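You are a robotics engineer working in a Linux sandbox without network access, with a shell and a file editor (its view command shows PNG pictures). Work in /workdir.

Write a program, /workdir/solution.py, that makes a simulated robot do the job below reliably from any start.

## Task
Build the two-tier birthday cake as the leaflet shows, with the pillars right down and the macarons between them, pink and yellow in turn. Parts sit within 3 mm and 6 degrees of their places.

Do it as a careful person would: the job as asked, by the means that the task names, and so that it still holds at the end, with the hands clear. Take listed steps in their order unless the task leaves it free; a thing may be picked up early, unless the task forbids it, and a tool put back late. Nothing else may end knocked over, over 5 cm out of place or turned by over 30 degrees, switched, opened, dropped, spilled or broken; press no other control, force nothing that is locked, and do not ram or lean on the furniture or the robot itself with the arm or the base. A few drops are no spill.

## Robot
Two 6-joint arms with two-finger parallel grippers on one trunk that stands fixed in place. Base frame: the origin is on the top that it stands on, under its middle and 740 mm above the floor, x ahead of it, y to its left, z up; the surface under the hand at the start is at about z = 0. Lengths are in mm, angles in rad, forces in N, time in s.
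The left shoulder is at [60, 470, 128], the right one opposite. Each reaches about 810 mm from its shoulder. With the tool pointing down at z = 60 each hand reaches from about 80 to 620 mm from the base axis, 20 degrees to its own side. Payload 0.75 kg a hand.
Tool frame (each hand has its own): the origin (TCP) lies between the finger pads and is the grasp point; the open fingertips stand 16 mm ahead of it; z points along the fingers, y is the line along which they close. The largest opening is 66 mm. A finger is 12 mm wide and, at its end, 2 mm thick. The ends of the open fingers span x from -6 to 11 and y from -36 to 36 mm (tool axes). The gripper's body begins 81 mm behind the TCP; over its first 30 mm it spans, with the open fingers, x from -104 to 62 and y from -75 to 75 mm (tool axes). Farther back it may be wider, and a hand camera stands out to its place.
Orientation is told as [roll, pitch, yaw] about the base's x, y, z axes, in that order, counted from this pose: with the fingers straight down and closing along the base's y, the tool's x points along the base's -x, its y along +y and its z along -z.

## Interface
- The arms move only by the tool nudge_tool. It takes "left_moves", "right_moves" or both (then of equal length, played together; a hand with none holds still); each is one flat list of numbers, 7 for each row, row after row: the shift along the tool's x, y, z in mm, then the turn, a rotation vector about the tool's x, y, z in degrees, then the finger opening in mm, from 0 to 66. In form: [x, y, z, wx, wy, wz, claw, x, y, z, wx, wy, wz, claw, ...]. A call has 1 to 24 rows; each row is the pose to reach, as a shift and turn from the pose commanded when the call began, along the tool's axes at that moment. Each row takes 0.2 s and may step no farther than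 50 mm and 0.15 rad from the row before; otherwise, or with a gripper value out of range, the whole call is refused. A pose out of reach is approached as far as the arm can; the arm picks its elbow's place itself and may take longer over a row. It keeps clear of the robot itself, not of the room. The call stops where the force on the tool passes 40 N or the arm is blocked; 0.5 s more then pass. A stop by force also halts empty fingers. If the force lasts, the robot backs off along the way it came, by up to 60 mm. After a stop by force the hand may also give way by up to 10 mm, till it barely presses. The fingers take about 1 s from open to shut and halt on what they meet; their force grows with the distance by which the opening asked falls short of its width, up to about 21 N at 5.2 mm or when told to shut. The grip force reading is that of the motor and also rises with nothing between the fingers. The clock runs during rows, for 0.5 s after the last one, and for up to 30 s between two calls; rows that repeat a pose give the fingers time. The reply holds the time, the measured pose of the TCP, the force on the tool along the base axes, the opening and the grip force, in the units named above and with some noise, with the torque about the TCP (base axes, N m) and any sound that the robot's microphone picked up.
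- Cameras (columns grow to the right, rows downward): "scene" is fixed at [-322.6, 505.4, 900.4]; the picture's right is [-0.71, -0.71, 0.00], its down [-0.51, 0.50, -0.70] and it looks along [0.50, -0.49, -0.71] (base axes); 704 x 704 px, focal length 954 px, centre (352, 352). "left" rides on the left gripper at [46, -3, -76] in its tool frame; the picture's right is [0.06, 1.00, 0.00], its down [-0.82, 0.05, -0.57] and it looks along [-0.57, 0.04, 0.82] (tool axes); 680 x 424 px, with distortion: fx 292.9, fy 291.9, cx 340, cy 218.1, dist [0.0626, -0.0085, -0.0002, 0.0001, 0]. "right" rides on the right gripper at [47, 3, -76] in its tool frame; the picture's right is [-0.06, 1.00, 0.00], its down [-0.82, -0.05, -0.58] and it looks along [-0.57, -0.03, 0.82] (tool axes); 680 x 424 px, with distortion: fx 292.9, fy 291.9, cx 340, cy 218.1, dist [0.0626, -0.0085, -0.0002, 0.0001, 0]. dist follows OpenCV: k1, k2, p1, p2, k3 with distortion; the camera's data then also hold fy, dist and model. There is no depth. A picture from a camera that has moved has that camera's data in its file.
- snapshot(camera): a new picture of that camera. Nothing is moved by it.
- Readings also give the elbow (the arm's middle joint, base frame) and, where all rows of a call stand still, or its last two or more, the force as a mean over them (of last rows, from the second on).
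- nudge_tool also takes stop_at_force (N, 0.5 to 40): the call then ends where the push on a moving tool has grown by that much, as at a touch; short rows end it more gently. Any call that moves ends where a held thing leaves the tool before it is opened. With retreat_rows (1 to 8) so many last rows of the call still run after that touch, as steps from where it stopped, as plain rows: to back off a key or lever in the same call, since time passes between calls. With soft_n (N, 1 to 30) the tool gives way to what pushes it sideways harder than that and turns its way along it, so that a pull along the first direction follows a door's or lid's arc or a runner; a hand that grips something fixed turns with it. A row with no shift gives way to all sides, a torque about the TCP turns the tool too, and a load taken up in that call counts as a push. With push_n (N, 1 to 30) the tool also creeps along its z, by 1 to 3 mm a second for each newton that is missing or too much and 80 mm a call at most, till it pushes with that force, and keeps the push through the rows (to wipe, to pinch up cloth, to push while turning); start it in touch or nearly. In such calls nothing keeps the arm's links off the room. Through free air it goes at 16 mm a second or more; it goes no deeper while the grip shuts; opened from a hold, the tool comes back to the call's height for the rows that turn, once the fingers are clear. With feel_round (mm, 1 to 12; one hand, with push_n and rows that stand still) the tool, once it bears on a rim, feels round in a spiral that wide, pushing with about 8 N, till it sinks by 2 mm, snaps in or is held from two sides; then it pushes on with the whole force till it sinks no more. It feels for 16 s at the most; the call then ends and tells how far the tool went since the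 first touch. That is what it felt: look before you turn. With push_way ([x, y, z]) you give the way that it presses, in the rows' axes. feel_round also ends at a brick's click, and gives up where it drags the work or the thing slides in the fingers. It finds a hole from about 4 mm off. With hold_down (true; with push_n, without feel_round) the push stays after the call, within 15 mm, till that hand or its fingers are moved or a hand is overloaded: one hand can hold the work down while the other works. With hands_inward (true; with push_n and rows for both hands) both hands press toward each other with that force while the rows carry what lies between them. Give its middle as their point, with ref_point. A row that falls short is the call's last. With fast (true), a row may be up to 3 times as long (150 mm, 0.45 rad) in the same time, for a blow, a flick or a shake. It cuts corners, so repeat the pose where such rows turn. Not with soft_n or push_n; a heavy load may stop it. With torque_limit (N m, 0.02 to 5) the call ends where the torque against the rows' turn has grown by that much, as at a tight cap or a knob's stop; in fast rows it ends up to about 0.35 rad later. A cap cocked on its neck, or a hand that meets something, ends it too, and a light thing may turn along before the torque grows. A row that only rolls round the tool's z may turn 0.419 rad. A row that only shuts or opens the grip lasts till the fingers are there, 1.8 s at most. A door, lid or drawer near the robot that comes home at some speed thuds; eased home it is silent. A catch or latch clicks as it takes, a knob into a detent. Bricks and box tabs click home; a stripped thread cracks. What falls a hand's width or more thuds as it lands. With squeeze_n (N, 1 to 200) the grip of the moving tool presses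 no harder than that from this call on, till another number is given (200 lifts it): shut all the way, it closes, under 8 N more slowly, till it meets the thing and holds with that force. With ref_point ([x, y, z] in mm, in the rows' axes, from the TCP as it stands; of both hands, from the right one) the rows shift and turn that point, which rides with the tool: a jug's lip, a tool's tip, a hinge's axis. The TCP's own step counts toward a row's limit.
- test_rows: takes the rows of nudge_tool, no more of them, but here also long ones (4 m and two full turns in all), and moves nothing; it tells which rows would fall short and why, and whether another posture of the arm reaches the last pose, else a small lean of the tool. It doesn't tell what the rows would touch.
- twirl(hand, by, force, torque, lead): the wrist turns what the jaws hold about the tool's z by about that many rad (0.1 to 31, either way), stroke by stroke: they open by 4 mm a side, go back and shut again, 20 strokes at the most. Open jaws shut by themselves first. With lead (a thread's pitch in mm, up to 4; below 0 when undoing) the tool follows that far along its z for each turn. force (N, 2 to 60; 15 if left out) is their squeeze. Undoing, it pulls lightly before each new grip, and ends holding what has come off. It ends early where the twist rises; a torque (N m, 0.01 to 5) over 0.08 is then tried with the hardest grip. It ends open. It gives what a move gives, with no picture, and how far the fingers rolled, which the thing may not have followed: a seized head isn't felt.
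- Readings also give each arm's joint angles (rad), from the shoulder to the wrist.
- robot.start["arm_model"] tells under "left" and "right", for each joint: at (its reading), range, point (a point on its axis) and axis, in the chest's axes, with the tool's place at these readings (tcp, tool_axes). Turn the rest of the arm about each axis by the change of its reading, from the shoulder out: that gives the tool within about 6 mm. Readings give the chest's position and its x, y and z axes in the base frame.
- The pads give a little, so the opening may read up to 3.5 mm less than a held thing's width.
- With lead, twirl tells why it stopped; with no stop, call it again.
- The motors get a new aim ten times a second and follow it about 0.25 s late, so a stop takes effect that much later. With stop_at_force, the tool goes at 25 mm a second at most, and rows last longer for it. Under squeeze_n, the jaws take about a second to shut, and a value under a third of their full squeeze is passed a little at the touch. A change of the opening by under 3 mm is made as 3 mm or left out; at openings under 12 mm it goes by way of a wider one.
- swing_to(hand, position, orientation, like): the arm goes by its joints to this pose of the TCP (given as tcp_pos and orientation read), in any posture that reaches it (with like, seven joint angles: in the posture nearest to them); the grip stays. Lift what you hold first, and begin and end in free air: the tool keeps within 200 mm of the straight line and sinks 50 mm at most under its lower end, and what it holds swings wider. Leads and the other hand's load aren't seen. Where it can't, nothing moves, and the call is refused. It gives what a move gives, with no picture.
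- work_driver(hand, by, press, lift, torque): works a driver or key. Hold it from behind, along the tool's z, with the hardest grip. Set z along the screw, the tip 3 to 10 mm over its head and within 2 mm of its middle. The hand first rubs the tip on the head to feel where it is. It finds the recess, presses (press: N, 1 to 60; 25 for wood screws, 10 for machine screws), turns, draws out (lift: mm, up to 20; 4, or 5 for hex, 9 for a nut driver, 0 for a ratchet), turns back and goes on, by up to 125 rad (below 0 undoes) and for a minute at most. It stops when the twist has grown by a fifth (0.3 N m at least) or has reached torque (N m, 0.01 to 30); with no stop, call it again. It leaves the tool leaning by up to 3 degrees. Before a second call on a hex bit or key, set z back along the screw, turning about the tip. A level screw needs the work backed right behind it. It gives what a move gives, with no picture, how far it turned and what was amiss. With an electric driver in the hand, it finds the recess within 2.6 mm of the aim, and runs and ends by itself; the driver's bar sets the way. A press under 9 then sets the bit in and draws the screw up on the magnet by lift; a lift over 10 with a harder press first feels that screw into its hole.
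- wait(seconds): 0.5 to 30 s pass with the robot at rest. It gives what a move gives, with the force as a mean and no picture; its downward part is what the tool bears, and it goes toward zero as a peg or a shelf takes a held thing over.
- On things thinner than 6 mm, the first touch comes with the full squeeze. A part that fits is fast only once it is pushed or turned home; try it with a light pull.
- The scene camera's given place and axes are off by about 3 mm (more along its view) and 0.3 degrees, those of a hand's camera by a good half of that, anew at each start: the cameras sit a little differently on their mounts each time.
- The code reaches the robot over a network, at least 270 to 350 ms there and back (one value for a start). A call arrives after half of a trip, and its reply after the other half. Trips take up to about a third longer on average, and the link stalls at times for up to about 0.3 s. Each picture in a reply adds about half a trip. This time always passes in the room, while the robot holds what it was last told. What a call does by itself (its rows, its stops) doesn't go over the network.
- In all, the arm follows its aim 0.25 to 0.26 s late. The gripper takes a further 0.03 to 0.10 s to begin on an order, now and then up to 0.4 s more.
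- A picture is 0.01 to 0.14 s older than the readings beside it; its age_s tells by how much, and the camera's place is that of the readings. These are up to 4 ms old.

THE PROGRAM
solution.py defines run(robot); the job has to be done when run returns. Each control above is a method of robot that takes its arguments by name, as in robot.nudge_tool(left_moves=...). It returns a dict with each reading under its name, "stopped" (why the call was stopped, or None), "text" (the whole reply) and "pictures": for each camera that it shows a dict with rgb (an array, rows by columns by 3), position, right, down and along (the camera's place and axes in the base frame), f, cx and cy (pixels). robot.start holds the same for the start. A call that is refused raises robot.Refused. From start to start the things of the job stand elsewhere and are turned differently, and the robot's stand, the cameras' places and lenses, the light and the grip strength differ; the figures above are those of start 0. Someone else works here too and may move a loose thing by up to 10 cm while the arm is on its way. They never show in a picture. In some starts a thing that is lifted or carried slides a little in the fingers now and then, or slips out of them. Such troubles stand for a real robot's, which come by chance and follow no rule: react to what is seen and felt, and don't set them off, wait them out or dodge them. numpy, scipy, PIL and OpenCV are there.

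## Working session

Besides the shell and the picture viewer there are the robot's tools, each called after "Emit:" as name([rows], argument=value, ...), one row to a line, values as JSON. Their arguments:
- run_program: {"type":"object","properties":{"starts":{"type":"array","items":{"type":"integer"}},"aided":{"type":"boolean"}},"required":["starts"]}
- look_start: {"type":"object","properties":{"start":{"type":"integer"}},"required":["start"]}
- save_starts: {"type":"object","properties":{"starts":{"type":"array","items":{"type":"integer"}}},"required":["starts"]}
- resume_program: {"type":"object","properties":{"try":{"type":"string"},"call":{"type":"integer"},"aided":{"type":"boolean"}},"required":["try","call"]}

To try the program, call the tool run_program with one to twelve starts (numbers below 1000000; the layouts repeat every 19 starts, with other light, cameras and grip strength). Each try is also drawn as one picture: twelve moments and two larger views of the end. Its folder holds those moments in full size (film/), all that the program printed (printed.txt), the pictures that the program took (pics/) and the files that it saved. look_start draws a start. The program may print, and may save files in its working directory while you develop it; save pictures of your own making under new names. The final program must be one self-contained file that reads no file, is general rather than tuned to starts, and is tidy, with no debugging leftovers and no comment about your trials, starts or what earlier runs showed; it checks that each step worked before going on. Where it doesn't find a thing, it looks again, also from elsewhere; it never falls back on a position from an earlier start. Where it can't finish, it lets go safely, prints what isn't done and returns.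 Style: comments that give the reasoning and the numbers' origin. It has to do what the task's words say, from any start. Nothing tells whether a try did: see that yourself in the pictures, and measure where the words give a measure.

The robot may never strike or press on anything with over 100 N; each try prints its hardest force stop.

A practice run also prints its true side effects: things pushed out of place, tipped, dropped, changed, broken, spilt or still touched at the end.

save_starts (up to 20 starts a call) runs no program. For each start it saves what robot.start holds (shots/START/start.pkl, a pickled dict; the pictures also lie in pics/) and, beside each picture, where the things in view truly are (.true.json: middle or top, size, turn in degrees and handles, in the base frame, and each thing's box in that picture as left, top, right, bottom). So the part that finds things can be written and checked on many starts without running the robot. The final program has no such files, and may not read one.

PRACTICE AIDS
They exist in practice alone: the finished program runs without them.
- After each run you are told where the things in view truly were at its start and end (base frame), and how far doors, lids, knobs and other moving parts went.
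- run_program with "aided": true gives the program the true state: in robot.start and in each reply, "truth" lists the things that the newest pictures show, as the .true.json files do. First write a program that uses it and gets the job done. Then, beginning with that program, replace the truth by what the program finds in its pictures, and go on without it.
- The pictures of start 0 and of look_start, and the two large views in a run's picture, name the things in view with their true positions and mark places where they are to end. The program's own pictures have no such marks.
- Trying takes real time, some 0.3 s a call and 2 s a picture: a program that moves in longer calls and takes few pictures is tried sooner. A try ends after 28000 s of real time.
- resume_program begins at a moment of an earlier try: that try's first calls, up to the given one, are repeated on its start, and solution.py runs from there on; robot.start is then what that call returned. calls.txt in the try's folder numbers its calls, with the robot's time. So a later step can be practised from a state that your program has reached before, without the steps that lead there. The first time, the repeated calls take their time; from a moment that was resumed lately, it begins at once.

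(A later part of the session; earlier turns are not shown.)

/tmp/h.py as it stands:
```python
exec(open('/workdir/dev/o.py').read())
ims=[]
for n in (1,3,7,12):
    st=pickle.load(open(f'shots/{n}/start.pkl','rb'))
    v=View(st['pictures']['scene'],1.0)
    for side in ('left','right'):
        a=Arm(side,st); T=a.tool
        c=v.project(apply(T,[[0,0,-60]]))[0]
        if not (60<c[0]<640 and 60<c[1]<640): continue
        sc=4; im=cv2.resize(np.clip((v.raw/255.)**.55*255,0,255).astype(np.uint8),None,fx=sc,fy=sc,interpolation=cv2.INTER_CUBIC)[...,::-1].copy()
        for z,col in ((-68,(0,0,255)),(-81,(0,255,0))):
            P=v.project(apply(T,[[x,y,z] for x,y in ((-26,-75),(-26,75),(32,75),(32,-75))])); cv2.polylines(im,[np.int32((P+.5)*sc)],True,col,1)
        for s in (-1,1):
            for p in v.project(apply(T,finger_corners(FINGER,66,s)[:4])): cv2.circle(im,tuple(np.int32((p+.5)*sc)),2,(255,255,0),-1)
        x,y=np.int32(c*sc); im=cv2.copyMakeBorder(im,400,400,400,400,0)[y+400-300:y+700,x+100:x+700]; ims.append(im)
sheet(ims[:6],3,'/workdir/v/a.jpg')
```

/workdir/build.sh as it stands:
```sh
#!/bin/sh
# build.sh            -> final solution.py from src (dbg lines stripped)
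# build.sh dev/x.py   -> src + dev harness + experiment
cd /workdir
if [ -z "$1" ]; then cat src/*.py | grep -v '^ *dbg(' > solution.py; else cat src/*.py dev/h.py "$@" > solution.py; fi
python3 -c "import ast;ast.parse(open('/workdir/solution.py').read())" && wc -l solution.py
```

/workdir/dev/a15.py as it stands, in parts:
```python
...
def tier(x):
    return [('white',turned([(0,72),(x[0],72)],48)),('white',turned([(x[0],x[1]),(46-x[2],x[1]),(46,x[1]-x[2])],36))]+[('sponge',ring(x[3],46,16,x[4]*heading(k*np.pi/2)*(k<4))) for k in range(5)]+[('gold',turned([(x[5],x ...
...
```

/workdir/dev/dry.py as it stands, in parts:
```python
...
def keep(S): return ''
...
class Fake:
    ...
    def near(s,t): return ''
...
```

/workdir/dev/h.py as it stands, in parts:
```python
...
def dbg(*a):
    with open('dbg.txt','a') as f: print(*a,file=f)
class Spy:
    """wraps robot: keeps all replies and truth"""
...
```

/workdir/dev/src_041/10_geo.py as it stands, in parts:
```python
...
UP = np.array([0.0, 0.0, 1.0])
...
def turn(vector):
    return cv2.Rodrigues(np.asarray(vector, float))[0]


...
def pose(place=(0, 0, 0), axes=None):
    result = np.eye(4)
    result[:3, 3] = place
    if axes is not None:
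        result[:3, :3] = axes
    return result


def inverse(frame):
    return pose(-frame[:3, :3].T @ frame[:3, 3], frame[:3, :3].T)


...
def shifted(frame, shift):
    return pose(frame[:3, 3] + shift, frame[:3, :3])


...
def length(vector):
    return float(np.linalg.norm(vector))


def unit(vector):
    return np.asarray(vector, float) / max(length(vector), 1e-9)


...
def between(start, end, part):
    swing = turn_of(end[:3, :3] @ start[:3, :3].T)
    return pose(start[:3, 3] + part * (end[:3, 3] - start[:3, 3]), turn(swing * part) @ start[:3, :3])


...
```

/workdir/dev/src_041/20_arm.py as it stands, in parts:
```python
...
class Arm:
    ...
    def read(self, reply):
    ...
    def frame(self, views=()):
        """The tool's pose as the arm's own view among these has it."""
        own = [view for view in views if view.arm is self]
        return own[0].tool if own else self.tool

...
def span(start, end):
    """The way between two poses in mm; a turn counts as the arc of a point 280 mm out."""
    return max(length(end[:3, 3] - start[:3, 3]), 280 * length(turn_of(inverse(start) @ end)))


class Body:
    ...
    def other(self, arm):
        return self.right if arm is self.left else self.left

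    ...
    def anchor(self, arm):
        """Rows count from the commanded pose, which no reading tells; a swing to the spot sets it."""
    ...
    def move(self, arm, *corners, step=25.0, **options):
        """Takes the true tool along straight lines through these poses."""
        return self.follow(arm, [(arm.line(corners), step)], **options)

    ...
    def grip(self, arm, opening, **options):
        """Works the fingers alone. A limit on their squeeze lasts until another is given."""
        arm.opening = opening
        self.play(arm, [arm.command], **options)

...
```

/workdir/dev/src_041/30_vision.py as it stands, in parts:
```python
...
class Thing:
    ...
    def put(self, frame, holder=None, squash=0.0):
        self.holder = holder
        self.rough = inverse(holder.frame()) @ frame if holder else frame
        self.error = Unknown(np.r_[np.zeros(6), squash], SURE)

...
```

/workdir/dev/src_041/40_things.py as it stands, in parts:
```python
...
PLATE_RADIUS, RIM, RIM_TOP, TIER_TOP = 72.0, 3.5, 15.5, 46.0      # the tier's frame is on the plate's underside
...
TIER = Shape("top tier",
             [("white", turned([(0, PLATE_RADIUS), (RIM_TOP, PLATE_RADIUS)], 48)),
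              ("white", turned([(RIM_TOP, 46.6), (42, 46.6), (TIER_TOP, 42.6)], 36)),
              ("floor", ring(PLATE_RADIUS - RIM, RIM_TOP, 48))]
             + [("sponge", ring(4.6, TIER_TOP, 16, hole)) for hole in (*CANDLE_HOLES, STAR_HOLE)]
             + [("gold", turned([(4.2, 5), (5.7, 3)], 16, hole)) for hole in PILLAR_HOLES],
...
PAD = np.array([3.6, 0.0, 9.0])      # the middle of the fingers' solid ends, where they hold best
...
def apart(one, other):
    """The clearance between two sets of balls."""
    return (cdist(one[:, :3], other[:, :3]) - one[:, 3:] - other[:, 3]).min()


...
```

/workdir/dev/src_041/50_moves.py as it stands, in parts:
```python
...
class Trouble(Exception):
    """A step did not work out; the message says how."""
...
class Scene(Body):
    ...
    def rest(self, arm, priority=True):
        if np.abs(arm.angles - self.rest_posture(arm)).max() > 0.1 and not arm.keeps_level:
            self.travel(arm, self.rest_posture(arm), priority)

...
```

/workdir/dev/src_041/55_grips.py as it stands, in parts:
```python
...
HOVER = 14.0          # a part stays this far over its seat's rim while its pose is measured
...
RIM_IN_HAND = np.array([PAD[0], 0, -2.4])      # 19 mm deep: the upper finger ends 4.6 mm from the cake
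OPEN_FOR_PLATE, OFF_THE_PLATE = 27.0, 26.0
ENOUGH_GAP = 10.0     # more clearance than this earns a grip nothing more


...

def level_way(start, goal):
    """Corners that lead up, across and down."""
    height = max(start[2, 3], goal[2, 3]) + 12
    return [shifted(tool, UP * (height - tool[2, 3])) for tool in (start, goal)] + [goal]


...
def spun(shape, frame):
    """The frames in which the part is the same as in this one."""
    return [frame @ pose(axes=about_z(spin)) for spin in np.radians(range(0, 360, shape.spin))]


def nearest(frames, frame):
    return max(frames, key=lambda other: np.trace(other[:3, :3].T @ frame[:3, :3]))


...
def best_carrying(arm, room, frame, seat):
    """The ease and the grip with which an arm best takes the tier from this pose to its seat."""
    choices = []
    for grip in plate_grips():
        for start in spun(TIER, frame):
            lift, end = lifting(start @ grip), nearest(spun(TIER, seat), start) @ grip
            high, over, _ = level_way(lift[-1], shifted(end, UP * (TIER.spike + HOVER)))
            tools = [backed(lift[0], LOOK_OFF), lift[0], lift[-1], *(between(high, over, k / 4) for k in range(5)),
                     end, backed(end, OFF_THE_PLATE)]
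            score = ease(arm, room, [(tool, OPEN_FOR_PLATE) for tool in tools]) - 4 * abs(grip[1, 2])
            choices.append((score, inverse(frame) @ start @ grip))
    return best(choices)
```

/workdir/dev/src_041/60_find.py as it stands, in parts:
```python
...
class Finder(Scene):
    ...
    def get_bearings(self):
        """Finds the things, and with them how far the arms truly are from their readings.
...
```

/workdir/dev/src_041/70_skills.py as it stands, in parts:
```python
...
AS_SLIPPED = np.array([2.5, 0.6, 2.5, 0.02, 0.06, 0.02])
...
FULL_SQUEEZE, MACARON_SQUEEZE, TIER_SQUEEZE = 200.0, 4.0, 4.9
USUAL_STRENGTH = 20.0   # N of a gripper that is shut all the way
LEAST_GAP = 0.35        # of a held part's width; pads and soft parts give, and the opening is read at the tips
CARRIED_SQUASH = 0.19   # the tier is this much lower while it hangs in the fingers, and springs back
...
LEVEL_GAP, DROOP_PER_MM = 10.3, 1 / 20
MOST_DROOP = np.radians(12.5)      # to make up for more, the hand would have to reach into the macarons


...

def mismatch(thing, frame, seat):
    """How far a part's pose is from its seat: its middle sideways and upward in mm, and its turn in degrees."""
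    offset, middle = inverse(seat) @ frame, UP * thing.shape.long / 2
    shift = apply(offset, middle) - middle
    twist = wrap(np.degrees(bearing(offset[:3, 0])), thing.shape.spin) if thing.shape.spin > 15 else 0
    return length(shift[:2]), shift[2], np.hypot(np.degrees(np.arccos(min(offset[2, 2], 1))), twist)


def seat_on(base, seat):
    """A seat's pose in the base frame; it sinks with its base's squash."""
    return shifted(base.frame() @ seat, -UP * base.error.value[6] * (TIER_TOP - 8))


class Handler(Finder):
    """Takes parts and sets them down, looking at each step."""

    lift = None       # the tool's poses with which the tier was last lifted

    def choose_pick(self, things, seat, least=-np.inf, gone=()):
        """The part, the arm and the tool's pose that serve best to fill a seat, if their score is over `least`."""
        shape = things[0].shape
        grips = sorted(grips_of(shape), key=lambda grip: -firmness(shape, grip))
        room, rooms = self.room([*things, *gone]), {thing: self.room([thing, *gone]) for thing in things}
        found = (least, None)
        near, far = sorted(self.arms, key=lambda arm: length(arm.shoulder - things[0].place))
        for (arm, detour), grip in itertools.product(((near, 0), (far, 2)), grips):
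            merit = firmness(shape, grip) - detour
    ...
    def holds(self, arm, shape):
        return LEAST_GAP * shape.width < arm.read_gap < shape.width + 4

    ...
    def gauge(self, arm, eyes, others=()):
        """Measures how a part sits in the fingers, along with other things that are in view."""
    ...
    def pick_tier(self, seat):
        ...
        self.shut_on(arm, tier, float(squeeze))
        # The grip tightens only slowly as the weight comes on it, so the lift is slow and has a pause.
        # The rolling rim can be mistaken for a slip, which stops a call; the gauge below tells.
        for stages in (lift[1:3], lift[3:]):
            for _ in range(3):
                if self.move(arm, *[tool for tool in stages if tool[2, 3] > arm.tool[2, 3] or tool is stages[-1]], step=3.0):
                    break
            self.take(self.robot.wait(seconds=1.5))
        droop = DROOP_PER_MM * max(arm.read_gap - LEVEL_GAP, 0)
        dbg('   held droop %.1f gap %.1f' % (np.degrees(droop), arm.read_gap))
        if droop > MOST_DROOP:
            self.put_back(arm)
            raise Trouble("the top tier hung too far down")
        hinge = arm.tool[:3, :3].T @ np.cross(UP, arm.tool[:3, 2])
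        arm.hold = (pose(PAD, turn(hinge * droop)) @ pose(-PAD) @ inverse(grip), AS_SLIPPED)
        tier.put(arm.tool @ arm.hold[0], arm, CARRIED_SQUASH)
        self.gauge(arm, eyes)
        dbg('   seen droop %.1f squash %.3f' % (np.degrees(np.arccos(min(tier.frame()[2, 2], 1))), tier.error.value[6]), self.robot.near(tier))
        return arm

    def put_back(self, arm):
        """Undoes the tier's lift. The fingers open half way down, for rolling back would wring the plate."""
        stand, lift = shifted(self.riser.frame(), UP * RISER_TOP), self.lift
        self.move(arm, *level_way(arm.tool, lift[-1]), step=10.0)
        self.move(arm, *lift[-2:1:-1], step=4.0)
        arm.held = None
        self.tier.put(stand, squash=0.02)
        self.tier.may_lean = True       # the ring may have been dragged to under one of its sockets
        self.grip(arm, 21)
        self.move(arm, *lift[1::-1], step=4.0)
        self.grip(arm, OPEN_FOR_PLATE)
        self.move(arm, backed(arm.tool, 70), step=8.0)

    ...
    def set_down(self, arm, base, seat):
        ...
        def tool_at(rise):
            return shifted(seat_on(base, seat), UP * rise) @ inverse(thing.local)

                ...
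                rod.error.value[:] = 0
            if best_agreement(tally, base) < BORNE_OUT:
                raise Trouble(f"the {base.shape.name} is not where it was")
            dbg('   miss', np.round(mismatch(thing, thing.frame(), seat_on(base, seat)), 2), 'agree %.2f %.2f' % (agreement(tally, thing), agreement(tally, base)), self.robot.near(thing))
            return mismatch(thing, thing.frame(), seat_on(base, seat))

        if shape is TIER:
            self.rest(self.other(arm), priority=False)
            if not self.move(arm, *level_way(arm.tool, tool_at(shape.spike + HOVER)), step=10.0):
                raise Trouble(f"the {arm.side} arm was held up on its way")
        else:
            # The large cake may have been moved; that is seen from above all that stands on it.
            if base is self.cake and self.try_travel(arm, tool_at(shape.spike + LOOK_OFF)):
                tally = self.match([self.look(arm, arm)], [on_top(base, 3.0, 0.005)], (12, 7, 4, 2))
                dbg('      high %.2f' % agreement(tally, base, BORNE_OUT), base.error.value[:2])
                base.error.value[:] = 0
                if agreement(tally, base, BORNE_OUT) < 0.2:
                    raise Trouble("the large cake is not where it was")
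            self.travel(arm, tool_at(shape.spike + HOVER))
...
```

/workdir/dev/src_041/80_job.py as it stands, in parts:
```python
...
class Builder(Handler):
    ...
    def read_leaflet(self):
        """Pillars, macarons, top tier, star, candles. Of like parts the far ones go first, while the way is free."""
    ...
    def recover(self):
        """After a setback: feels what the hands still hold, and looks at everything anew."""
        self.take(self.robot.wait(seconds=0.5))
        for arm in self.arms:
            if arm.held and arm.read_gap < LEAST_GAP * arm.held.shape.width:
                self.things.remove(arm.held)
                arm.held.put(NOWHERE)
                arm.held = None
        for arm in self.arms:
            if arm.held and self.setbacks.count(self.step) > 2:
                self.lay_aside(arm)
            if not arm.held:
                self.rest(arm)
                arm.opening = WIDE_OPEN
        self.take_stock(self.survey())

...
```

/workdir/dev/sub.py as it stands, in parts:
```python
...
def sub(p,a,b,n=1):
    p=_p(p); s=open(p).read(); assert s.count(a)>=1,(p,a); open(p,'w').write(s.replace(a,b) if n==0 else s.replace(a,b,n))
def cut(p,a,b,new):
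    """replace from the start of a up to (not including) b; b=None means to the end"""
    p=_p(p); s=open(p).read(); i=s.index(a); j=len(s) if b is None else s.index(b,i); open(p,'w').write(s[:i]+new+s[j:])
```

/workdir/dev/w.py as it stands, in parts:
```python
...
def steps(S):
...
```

```bash
cd /workdir
cat dev/sub.py; python3 - <<'E'
exec(open('/workdir/dev/sub.py').read())
sub('55_','''def level_way(start, goal):
    """Corners that lead up, across and down."""
    height = max(start[2, 3], goal[2, 3]) + 12
    return [shifted(tool, UP * (height - tool[2, 3])) for tool in (start, goal)] + [goal]
''','''def high_way(start, goal, droop):
    """The tool's poses over a start and a goal between which the tier is carried.

    It leans back a little, so that it would rather slide into the fingers than out of them. If it
    droops more than the hand can make up for, its far edge needs more height.
    """
    pitch = min(droop, MOST_DROOP) + np.radians(4)
    height = max(start[2, 3], goal[2, 3]) + 25 + 2 * PLATE_RADIUS * max(droop - pitch, 0)
    return [pose([*tool[:2, 3], height], turn(unit(np.cross(tool[:3, 2], UP)) * (pitch - np.arcsin(tool[2, 2]))) @ tool[:3, :3])
            for tool in (start, goal)]
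''')
sub('55_','''            high, over, _ = level_way(lift[-1], shifted(end, UP * (TIER.spike + HOVER)))''','''            high, over = high_way(lift[-1], shifted(end, UP * (TIER.spike + HOVER)), MOST_DROOP / 2)''')
sub('55_','''OPEN_FOR_PLATE, OFF_THE_PLATE = 27.0, 26.0
''','''OPEN_FOR_PLATE, OFF_THE_PLATE = 27.0, 26.0
MOST_DROOP = np.radians(12.5)                  # to make up for more, the hand would have to reach into the macarons
''')
sub('70_','''MOST_DROOP = np.radians(12.5)      # to make up for more, the hand would have to reach into the macarons
''','')
sub('70_','''def mismatch(thing''','''def droop_in(arm):
    return DROOP_PER_MM * max(arm.read_gap - LEVEL_GAP, 0) * arm.keeps_level


def mismatch(thing''')
sub('70_','''    lift = None       # the tool's poses with which the tier was last lifted
''','''    lift = None       # the tool's poses with which the tier was last lifted
    droop = 0.0       # how far it hung down when that was last felt
''')
cut('70_','''        droop = DROOP_PER_MM * max(arm.read_gap - LEVEL_GAP, 0)
''','''        self.gauge(arm, eyes)
        dbg('   seen droop''','''        # With the weight prying at them, a higher limit shuts the fingers no further, but they yield less to a jolt.
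        self.grip(arm, 0, squeeze_n=float(CARRYING_SQUEEZE * squeeze))
        self.droop, arm.hold = 0.0, (inverse(grip), AS_SLIPPED)
        self.feel_droop(arm)
''')
sub('70_','''    def put_back(self, arm):''','''    def feel_droop(self, arm):
        """Follows how the tier hangs in the fingers by how far it has pried them apart."""
        dbg('   held droop %.1f gap %.1f gf %.1f' % (np.degrees(droop_in(arm)), arm.read_gap, arm.squeeze))
        if droop_in(arm) > MOST_DROOP or not self.holds(arm, TIER):
            raise Trouble("the top tier is not held well")
        hinge = arm.tool[:3, :3].T @ np.cross(UP, arm.tool[:3, 2])
        arm.hold = (pose(PAD, turn(hinge * (droop_in(arm) - self.droop))) @ pose(-PAD) @ arm.hold[0], AS_SLIPPED)
        self.droop = droop_in(arm)
        self.tier.put(arm.tool @ arm.hold[0], arm, CARRIED_SQUASH)

    def carry(self, arm, *corners):
        """Moves the tier a short way at a time, so that it is felt in time if it sags."""
        for corner in corners:
            start = arm.tool
            for part in np.linspace(0, 1, int(span(start, corner) / 80) + 2)[1:]:
                if not self.move(arm, between(start, corner, part), step=10.0):
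                    raise Trouble(f"the {arm.side} arm was held up on its way")
                self.feel_droop(arm)

    def put_back(self, arm):''')
sub('70_','''        self.move(arm, *level_way(arm.tool, lift[-1]), step=10.0)
        self.move(arm, *lift[-2:1:-1], step=4.0)
''','''        if length((arm.tool - lift[-1])[:2, 3]) > 15:
            self.move(arm, *high_way(arm.tool, lift[-1], droop_in(arm)), step=8.0)
        self.move(arm, *lift[:1:-1], step=4.0)
''')
sub('70_','''            if not self.move(arm, *level_way(arm.tool, tool_at(shape.spike + HOVER)), step=10.0):
                raise Trouble(f"the {arm.side} arm was held up on its way")
''','''            self.carry(arm, *high_way(arm.tool, tool_at(shape.spike + HOVER), self.droop))
            self.carry(arm, tool_at(shape.spike + HOVER))
''')
sub('70_','''USUAL_STRENGTH = 20.0 ''','''CARRYING_SQUEEZE = 1.13  # times the tier's squeeze; still less than the 6 N with which it pries
USUAL_STRENGTH = 20.0 ''')
sub('80_','''            if arm.held and self.setbacks.count(self.step) > 2:''','''            if arm.held and (self.setbacks.count(self.step) > 2 or droop_in(arm) > MOST_DROOP):''')
E
sed -n '/def pick_tier/,/# Setting down/p' src/70_skills.py; grep -n "def put" -A14 src/30_vision.py; grep -n "def between" -A6 src/10_geo.py
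```

```text
import glob
def _p(p): return '/workdir/'+p if '/' in p else glob.glob('/workdir/src/'+p+'*')[0]
def sub(p,a,b,n=1):
    p=_p(p); s=open(p).read(); assert s.count(a)>=1,(p,a); open(p,'w').write(s.replace(a,b) if n==0 else s.replace(a,b,n))
def cut(p,a,b,new):
    """replace from the start of a up to (not including) b; b=None means to the end"""
    p=_p(p); s=open(p).read(); i=s.index(a); j=len(s) if b is None else s.index(b,i); open(p,'w').write(s[:i]+new+s[j:])
    def pick_tier(self, seat):
        tier = self.tier
        if tier not in self.things or self.cake not in self.things:
            raise Trouble("a cake is not to be seen")
        room = self.room([tier])
        choices = [(best_carrying(arm, room, tier.frame(), seat), arm) for arm in self.arms]
        (_, grip), arm = max(choices, key=lambda choice: choice[0][0] - 0.005 * length(choice[1].shoulder - tier.place))
        if grip is None:
            raise Trouble("neither hand can bring the top tier to its place")
        dbg('PICK tier', arm.side, _, np.degrees(bearing((tier.frame() @ grip)[:3, 2])), grip[2, 1], 'call', self.robot.n, self.robot.t)
        lift = lifting(tier.frame() @ grip)
        self.rest(self.other(arm))
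        # The tier leaves a newton between sagging and denting, and a stronger gripper passes its limit by more.
        self.grip(arm, 0, squeeze_n=FULL_SQUEEZE)
        squeeze = TIER_SQUEEZE * np.sqrt(USUAL_STRENGTH / np.clip(arm.squeeze, 15, 27))
        dbg('   strength', arm.squeeze, squeeze)
        arm.opening = OPEN_FOR_PLATE
        self.travel(arm, backed(lift[0], 70))
        eyes = self.watch(arm, [lift[0], lift[-1]], tier.place + UP * 52, WIDE_VIEW)
        self.close_in(arm, tier, inverse(tier.frame()) @ lift[0], (70, 30), eyes)
        self.lift = lift = lifting(tier.frame() @ grip)
        self.shut_on(arm, tier, float(squeeze))
        # The grip tightens only slowly as the weight comes on it, so the lift is slow and has a pause.
        # The rolling rim can be mistaken for a slip, which stops a call; the gauge below tells.
        for stages in (lift[1:3], lift[3:]):
            for _ in range(3):
                if self.move(arm, *[tool for tool in stages if tool[2, 3] > arm.tool[2, 3] or tool is stages[-1]], step=3.0):
                    break
            self.take(self.robot.wait(seconds=1.5))
        # With the weight prying at them, a higher limit shuts the fingers no further, but they yield less to a jolt.
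        self.grip(arm, 0, squeeze_n=float(CARRYING_SQUEEZE * squeeze))
        self.droop, arm.hold = 0.0, (inverse(grip), AS_SLIPPED)
        self.feel_droop(arm)
        self.gauge(arm, eyes)
        dbg('   seen droop %.1f squash %.3f' % (np.degrees(np.arccos(min(tier.frame()[2, 2], 1))), tier.error.value[6]), self.robot.near(tier))
        return arm

    def feel_droop(self, arm):
        """Follows how the tier hangs in the fingers by how far it has pried them apart."""
        dbg('   held droop %.1f gap %.1f gf %.1f' % (np.degrees(droop_in(arm)), arm.read_gap, arm.squeeze))
        if droop_in(arm) > MOST_DROOP or not self.holds(arm, TIER):
            raise Trouble("the top tier is not held well")
        hinge = arm.tool[:3, :3].T @ np.cross(UP, arm.tool[:3, 2])
        arm.hold = (pose(PAD, turn(hinge * (droop_in(arm) - self.droop))) @ pose(-PAD) @ arm.hold[0], AS_SLIPPED)
        self.droop = droop_in(arm)
        self.tier.put(arm.tool @ arm.hold[0], arm, CARRIED_SQUASH)

    def carry(self, arm, *corners):
        """Moves the tier a short way at a time, so that it is felt in time if it sags."""
        for corner in corners:
            start = arm.tool
            for part in np.linspace(0, 1, int(span(start, corner) / 80) + 2)[1:]:
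                if not self.move(arm, between(start, corner, part), step=10.0):
                    raise Trouble(f"the {arm.side} arm was held up on its way")
                self.feel_droop(arm)

    def put_back(self, arm):
        """Undoes the tier's lift. The fingers open half way down, for rolling back would wring the plate."""
        stand, lift = shifted(self.riser.frame(), UP * RISER_TOP), self.lift
        if length((arm.tool - lift[-1])[:2, 3]) > 15:
            self.move(arm, *high_way(arm.tool, lift[-1], droop_in(arm)), step=8.0)
        self.move(arm, *lift[:1:-1], step=4.0)
        arm.held = None
        self.tier.put(stand, squash=0.02)
        self.tier.may_lean = True       # the ring may have been dragged to under one of its sockets
        self.grip(arm, 21)
        self.move(arm, *lift[1::-1], step=4.0)
        self.grip(arm, OPEN_FOR_PLATE)
        self.move(arm, backed(arm.tool, 70), step=8.0)

    # Setting down
170:    def put(self, frame, holder=None, squash=0.0):
171-        self.holder = holder
172-        self.rough = inverse(holder.frame()) @ frame if holder else frame
173-        self.error = Unknown(np.r_[np.zeros(6), squash], SURE)
174-
175-    def doubt(self, spread, axes=np.eye(3), pivot=(0, 0, 0)):
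176-        """Keeps the pose, but lets it shift along these axes, and turn about them through its point `pivot`."""
177-        self.rough, squash = self.local, self.error.value[6]
178-        lever = np.eye(6)
179-        lever[:3, 3:] = np.cross(np.eye(3), pivot)
180-        ways = lever @ np.kron(np.eye(2), self.frame()[:3, :3].T @ axes)
181-        self.error = Unknown(np.r_[np.zeros(6), squash], np.r_[SURE[:6], 0.04 if squash > 0.01 else SURE[6]])
182-        self.error.cov[:6, :6] += ways @ np.diag(np.square(spread, dtype=float)) @ ways.T
183-        return self
184-
90:def between(start, end, part):
91-    swing = turn_of(end[:3, :3] @ start[:3, :3].T)
92-    return pose(start[:3, 3] + part * (end[:3, 3] - start[:3, 3]), turn(swing * part) @ start[:3, :3])
93-
94-
95-def tool_axes(yaw, lean=0.0):
96-    """Fingers down, closing across the heading `yaw`, their tips leaning toward it by `lean`."""
```

```bash
cd /workdir; cat > dev/e25.py <<'E'
def run(robot):
    R=Spy(robot); S=Builder(R)
    def state(tag):
        T=R.truth
        dbg('STATE',tag,'tier',[(t['centre'],t['tilt'],t['yaw'],t['size']) for t in T.get('small white cake',[])],'riser',[(t['centre'],t['tilt']) for t in T.get('steel riser ring',[])],'known',S.tier in S.things,'squash %.3f'%S.tier.error.value[6],R.near(S.tier))
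    grip=S.grip; last={}
    def noted(arm,opening,**o):
        grip(arm,opening,**o)
        if 'squeeze_n' in o: last['sq']=o['squeeze_n']; last['arm']=arm; dbg('   grip sq %.2f gap %.1f gf %.1f'%(o['squeeze_n'],arm.read_gap,arm.squeeze))
    S.grip=noted
    plain=R.wait
    try:
        for arm in S.arms: S.anchor(arm)
        for arm in S.arms: S.rest(arm)
        S.get_bearings(); S.steps=S.read_leaflet(); S.step=step=S.steps[8]; state('start')
        for trial in ('plain','sag','early'):
            dbg('TRIAL',trial)
            def wait(**k):
                if trial=='early' and k['seconds']==1.5 and not last.get('raised'):
                    last['raised']=1; sq=last['sq']; S.grip(last['arm'],0,squeeze_n=sq*1.13)
                o=plain(**k)
                if k['seconds']==1.5: dbg('   pause gap',o[last['arm'].side+'_opening'],'gf',o[last['arm'].side+'_gripper_force'])
                return o
            R.wait=wait
            try:
                seat=seat_on(step.base,step.seat); arm=S.pick_tier(seat); S.rest(S.other(arm),priority=False)
                goal=shifted(nearest(spun(TIER,seat),S.tier.frame()),UP*(8+HOVER))@inverse(S.tier.local)
                way=high_way(arm.tool,goal,S.droop)
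                if trial=='sag':
                    S.carry(arm,way[0],between(way[0],way[1],0.4)); sq=last['sq']; here=arm.tool
                    flat=pose(here[:3,3],S.lift[-1][:3,:3]); S.move(arm,flat,step=6)
                    for k in range(14):
                        S.grip(arm,0,squeeze_n=sq*(0.82-0.04*k)); S.move(arm,shifted(flat,[0,15*(k%2),0]),step=10)
                        if arm.read_gap>16.5: break
                    S.grip(arm,0,squeeze_n=sq); state('sagged')
                    S.feel_droop(arm)
                S.carry(arm,*way); S.carry(arm,goal); state('over'); S.put_back(arm)
            except Trouble as t:
                dbg('!!! SETBACK',trial,t)
            S.recover()
            for arm in S.arms:
                if arm.held: S.put_back(arm); S.recover()
            state('after '+trial); dbg(keep(S))
    except Exception: dbg(traceback.format_exc()); print(traceback.format_exc()[-500:])
    dbg('END call',R.n,'t',R.t,keep(S))
E
./build.sh dev/e25.py
```

```text
2333 solution.py
```

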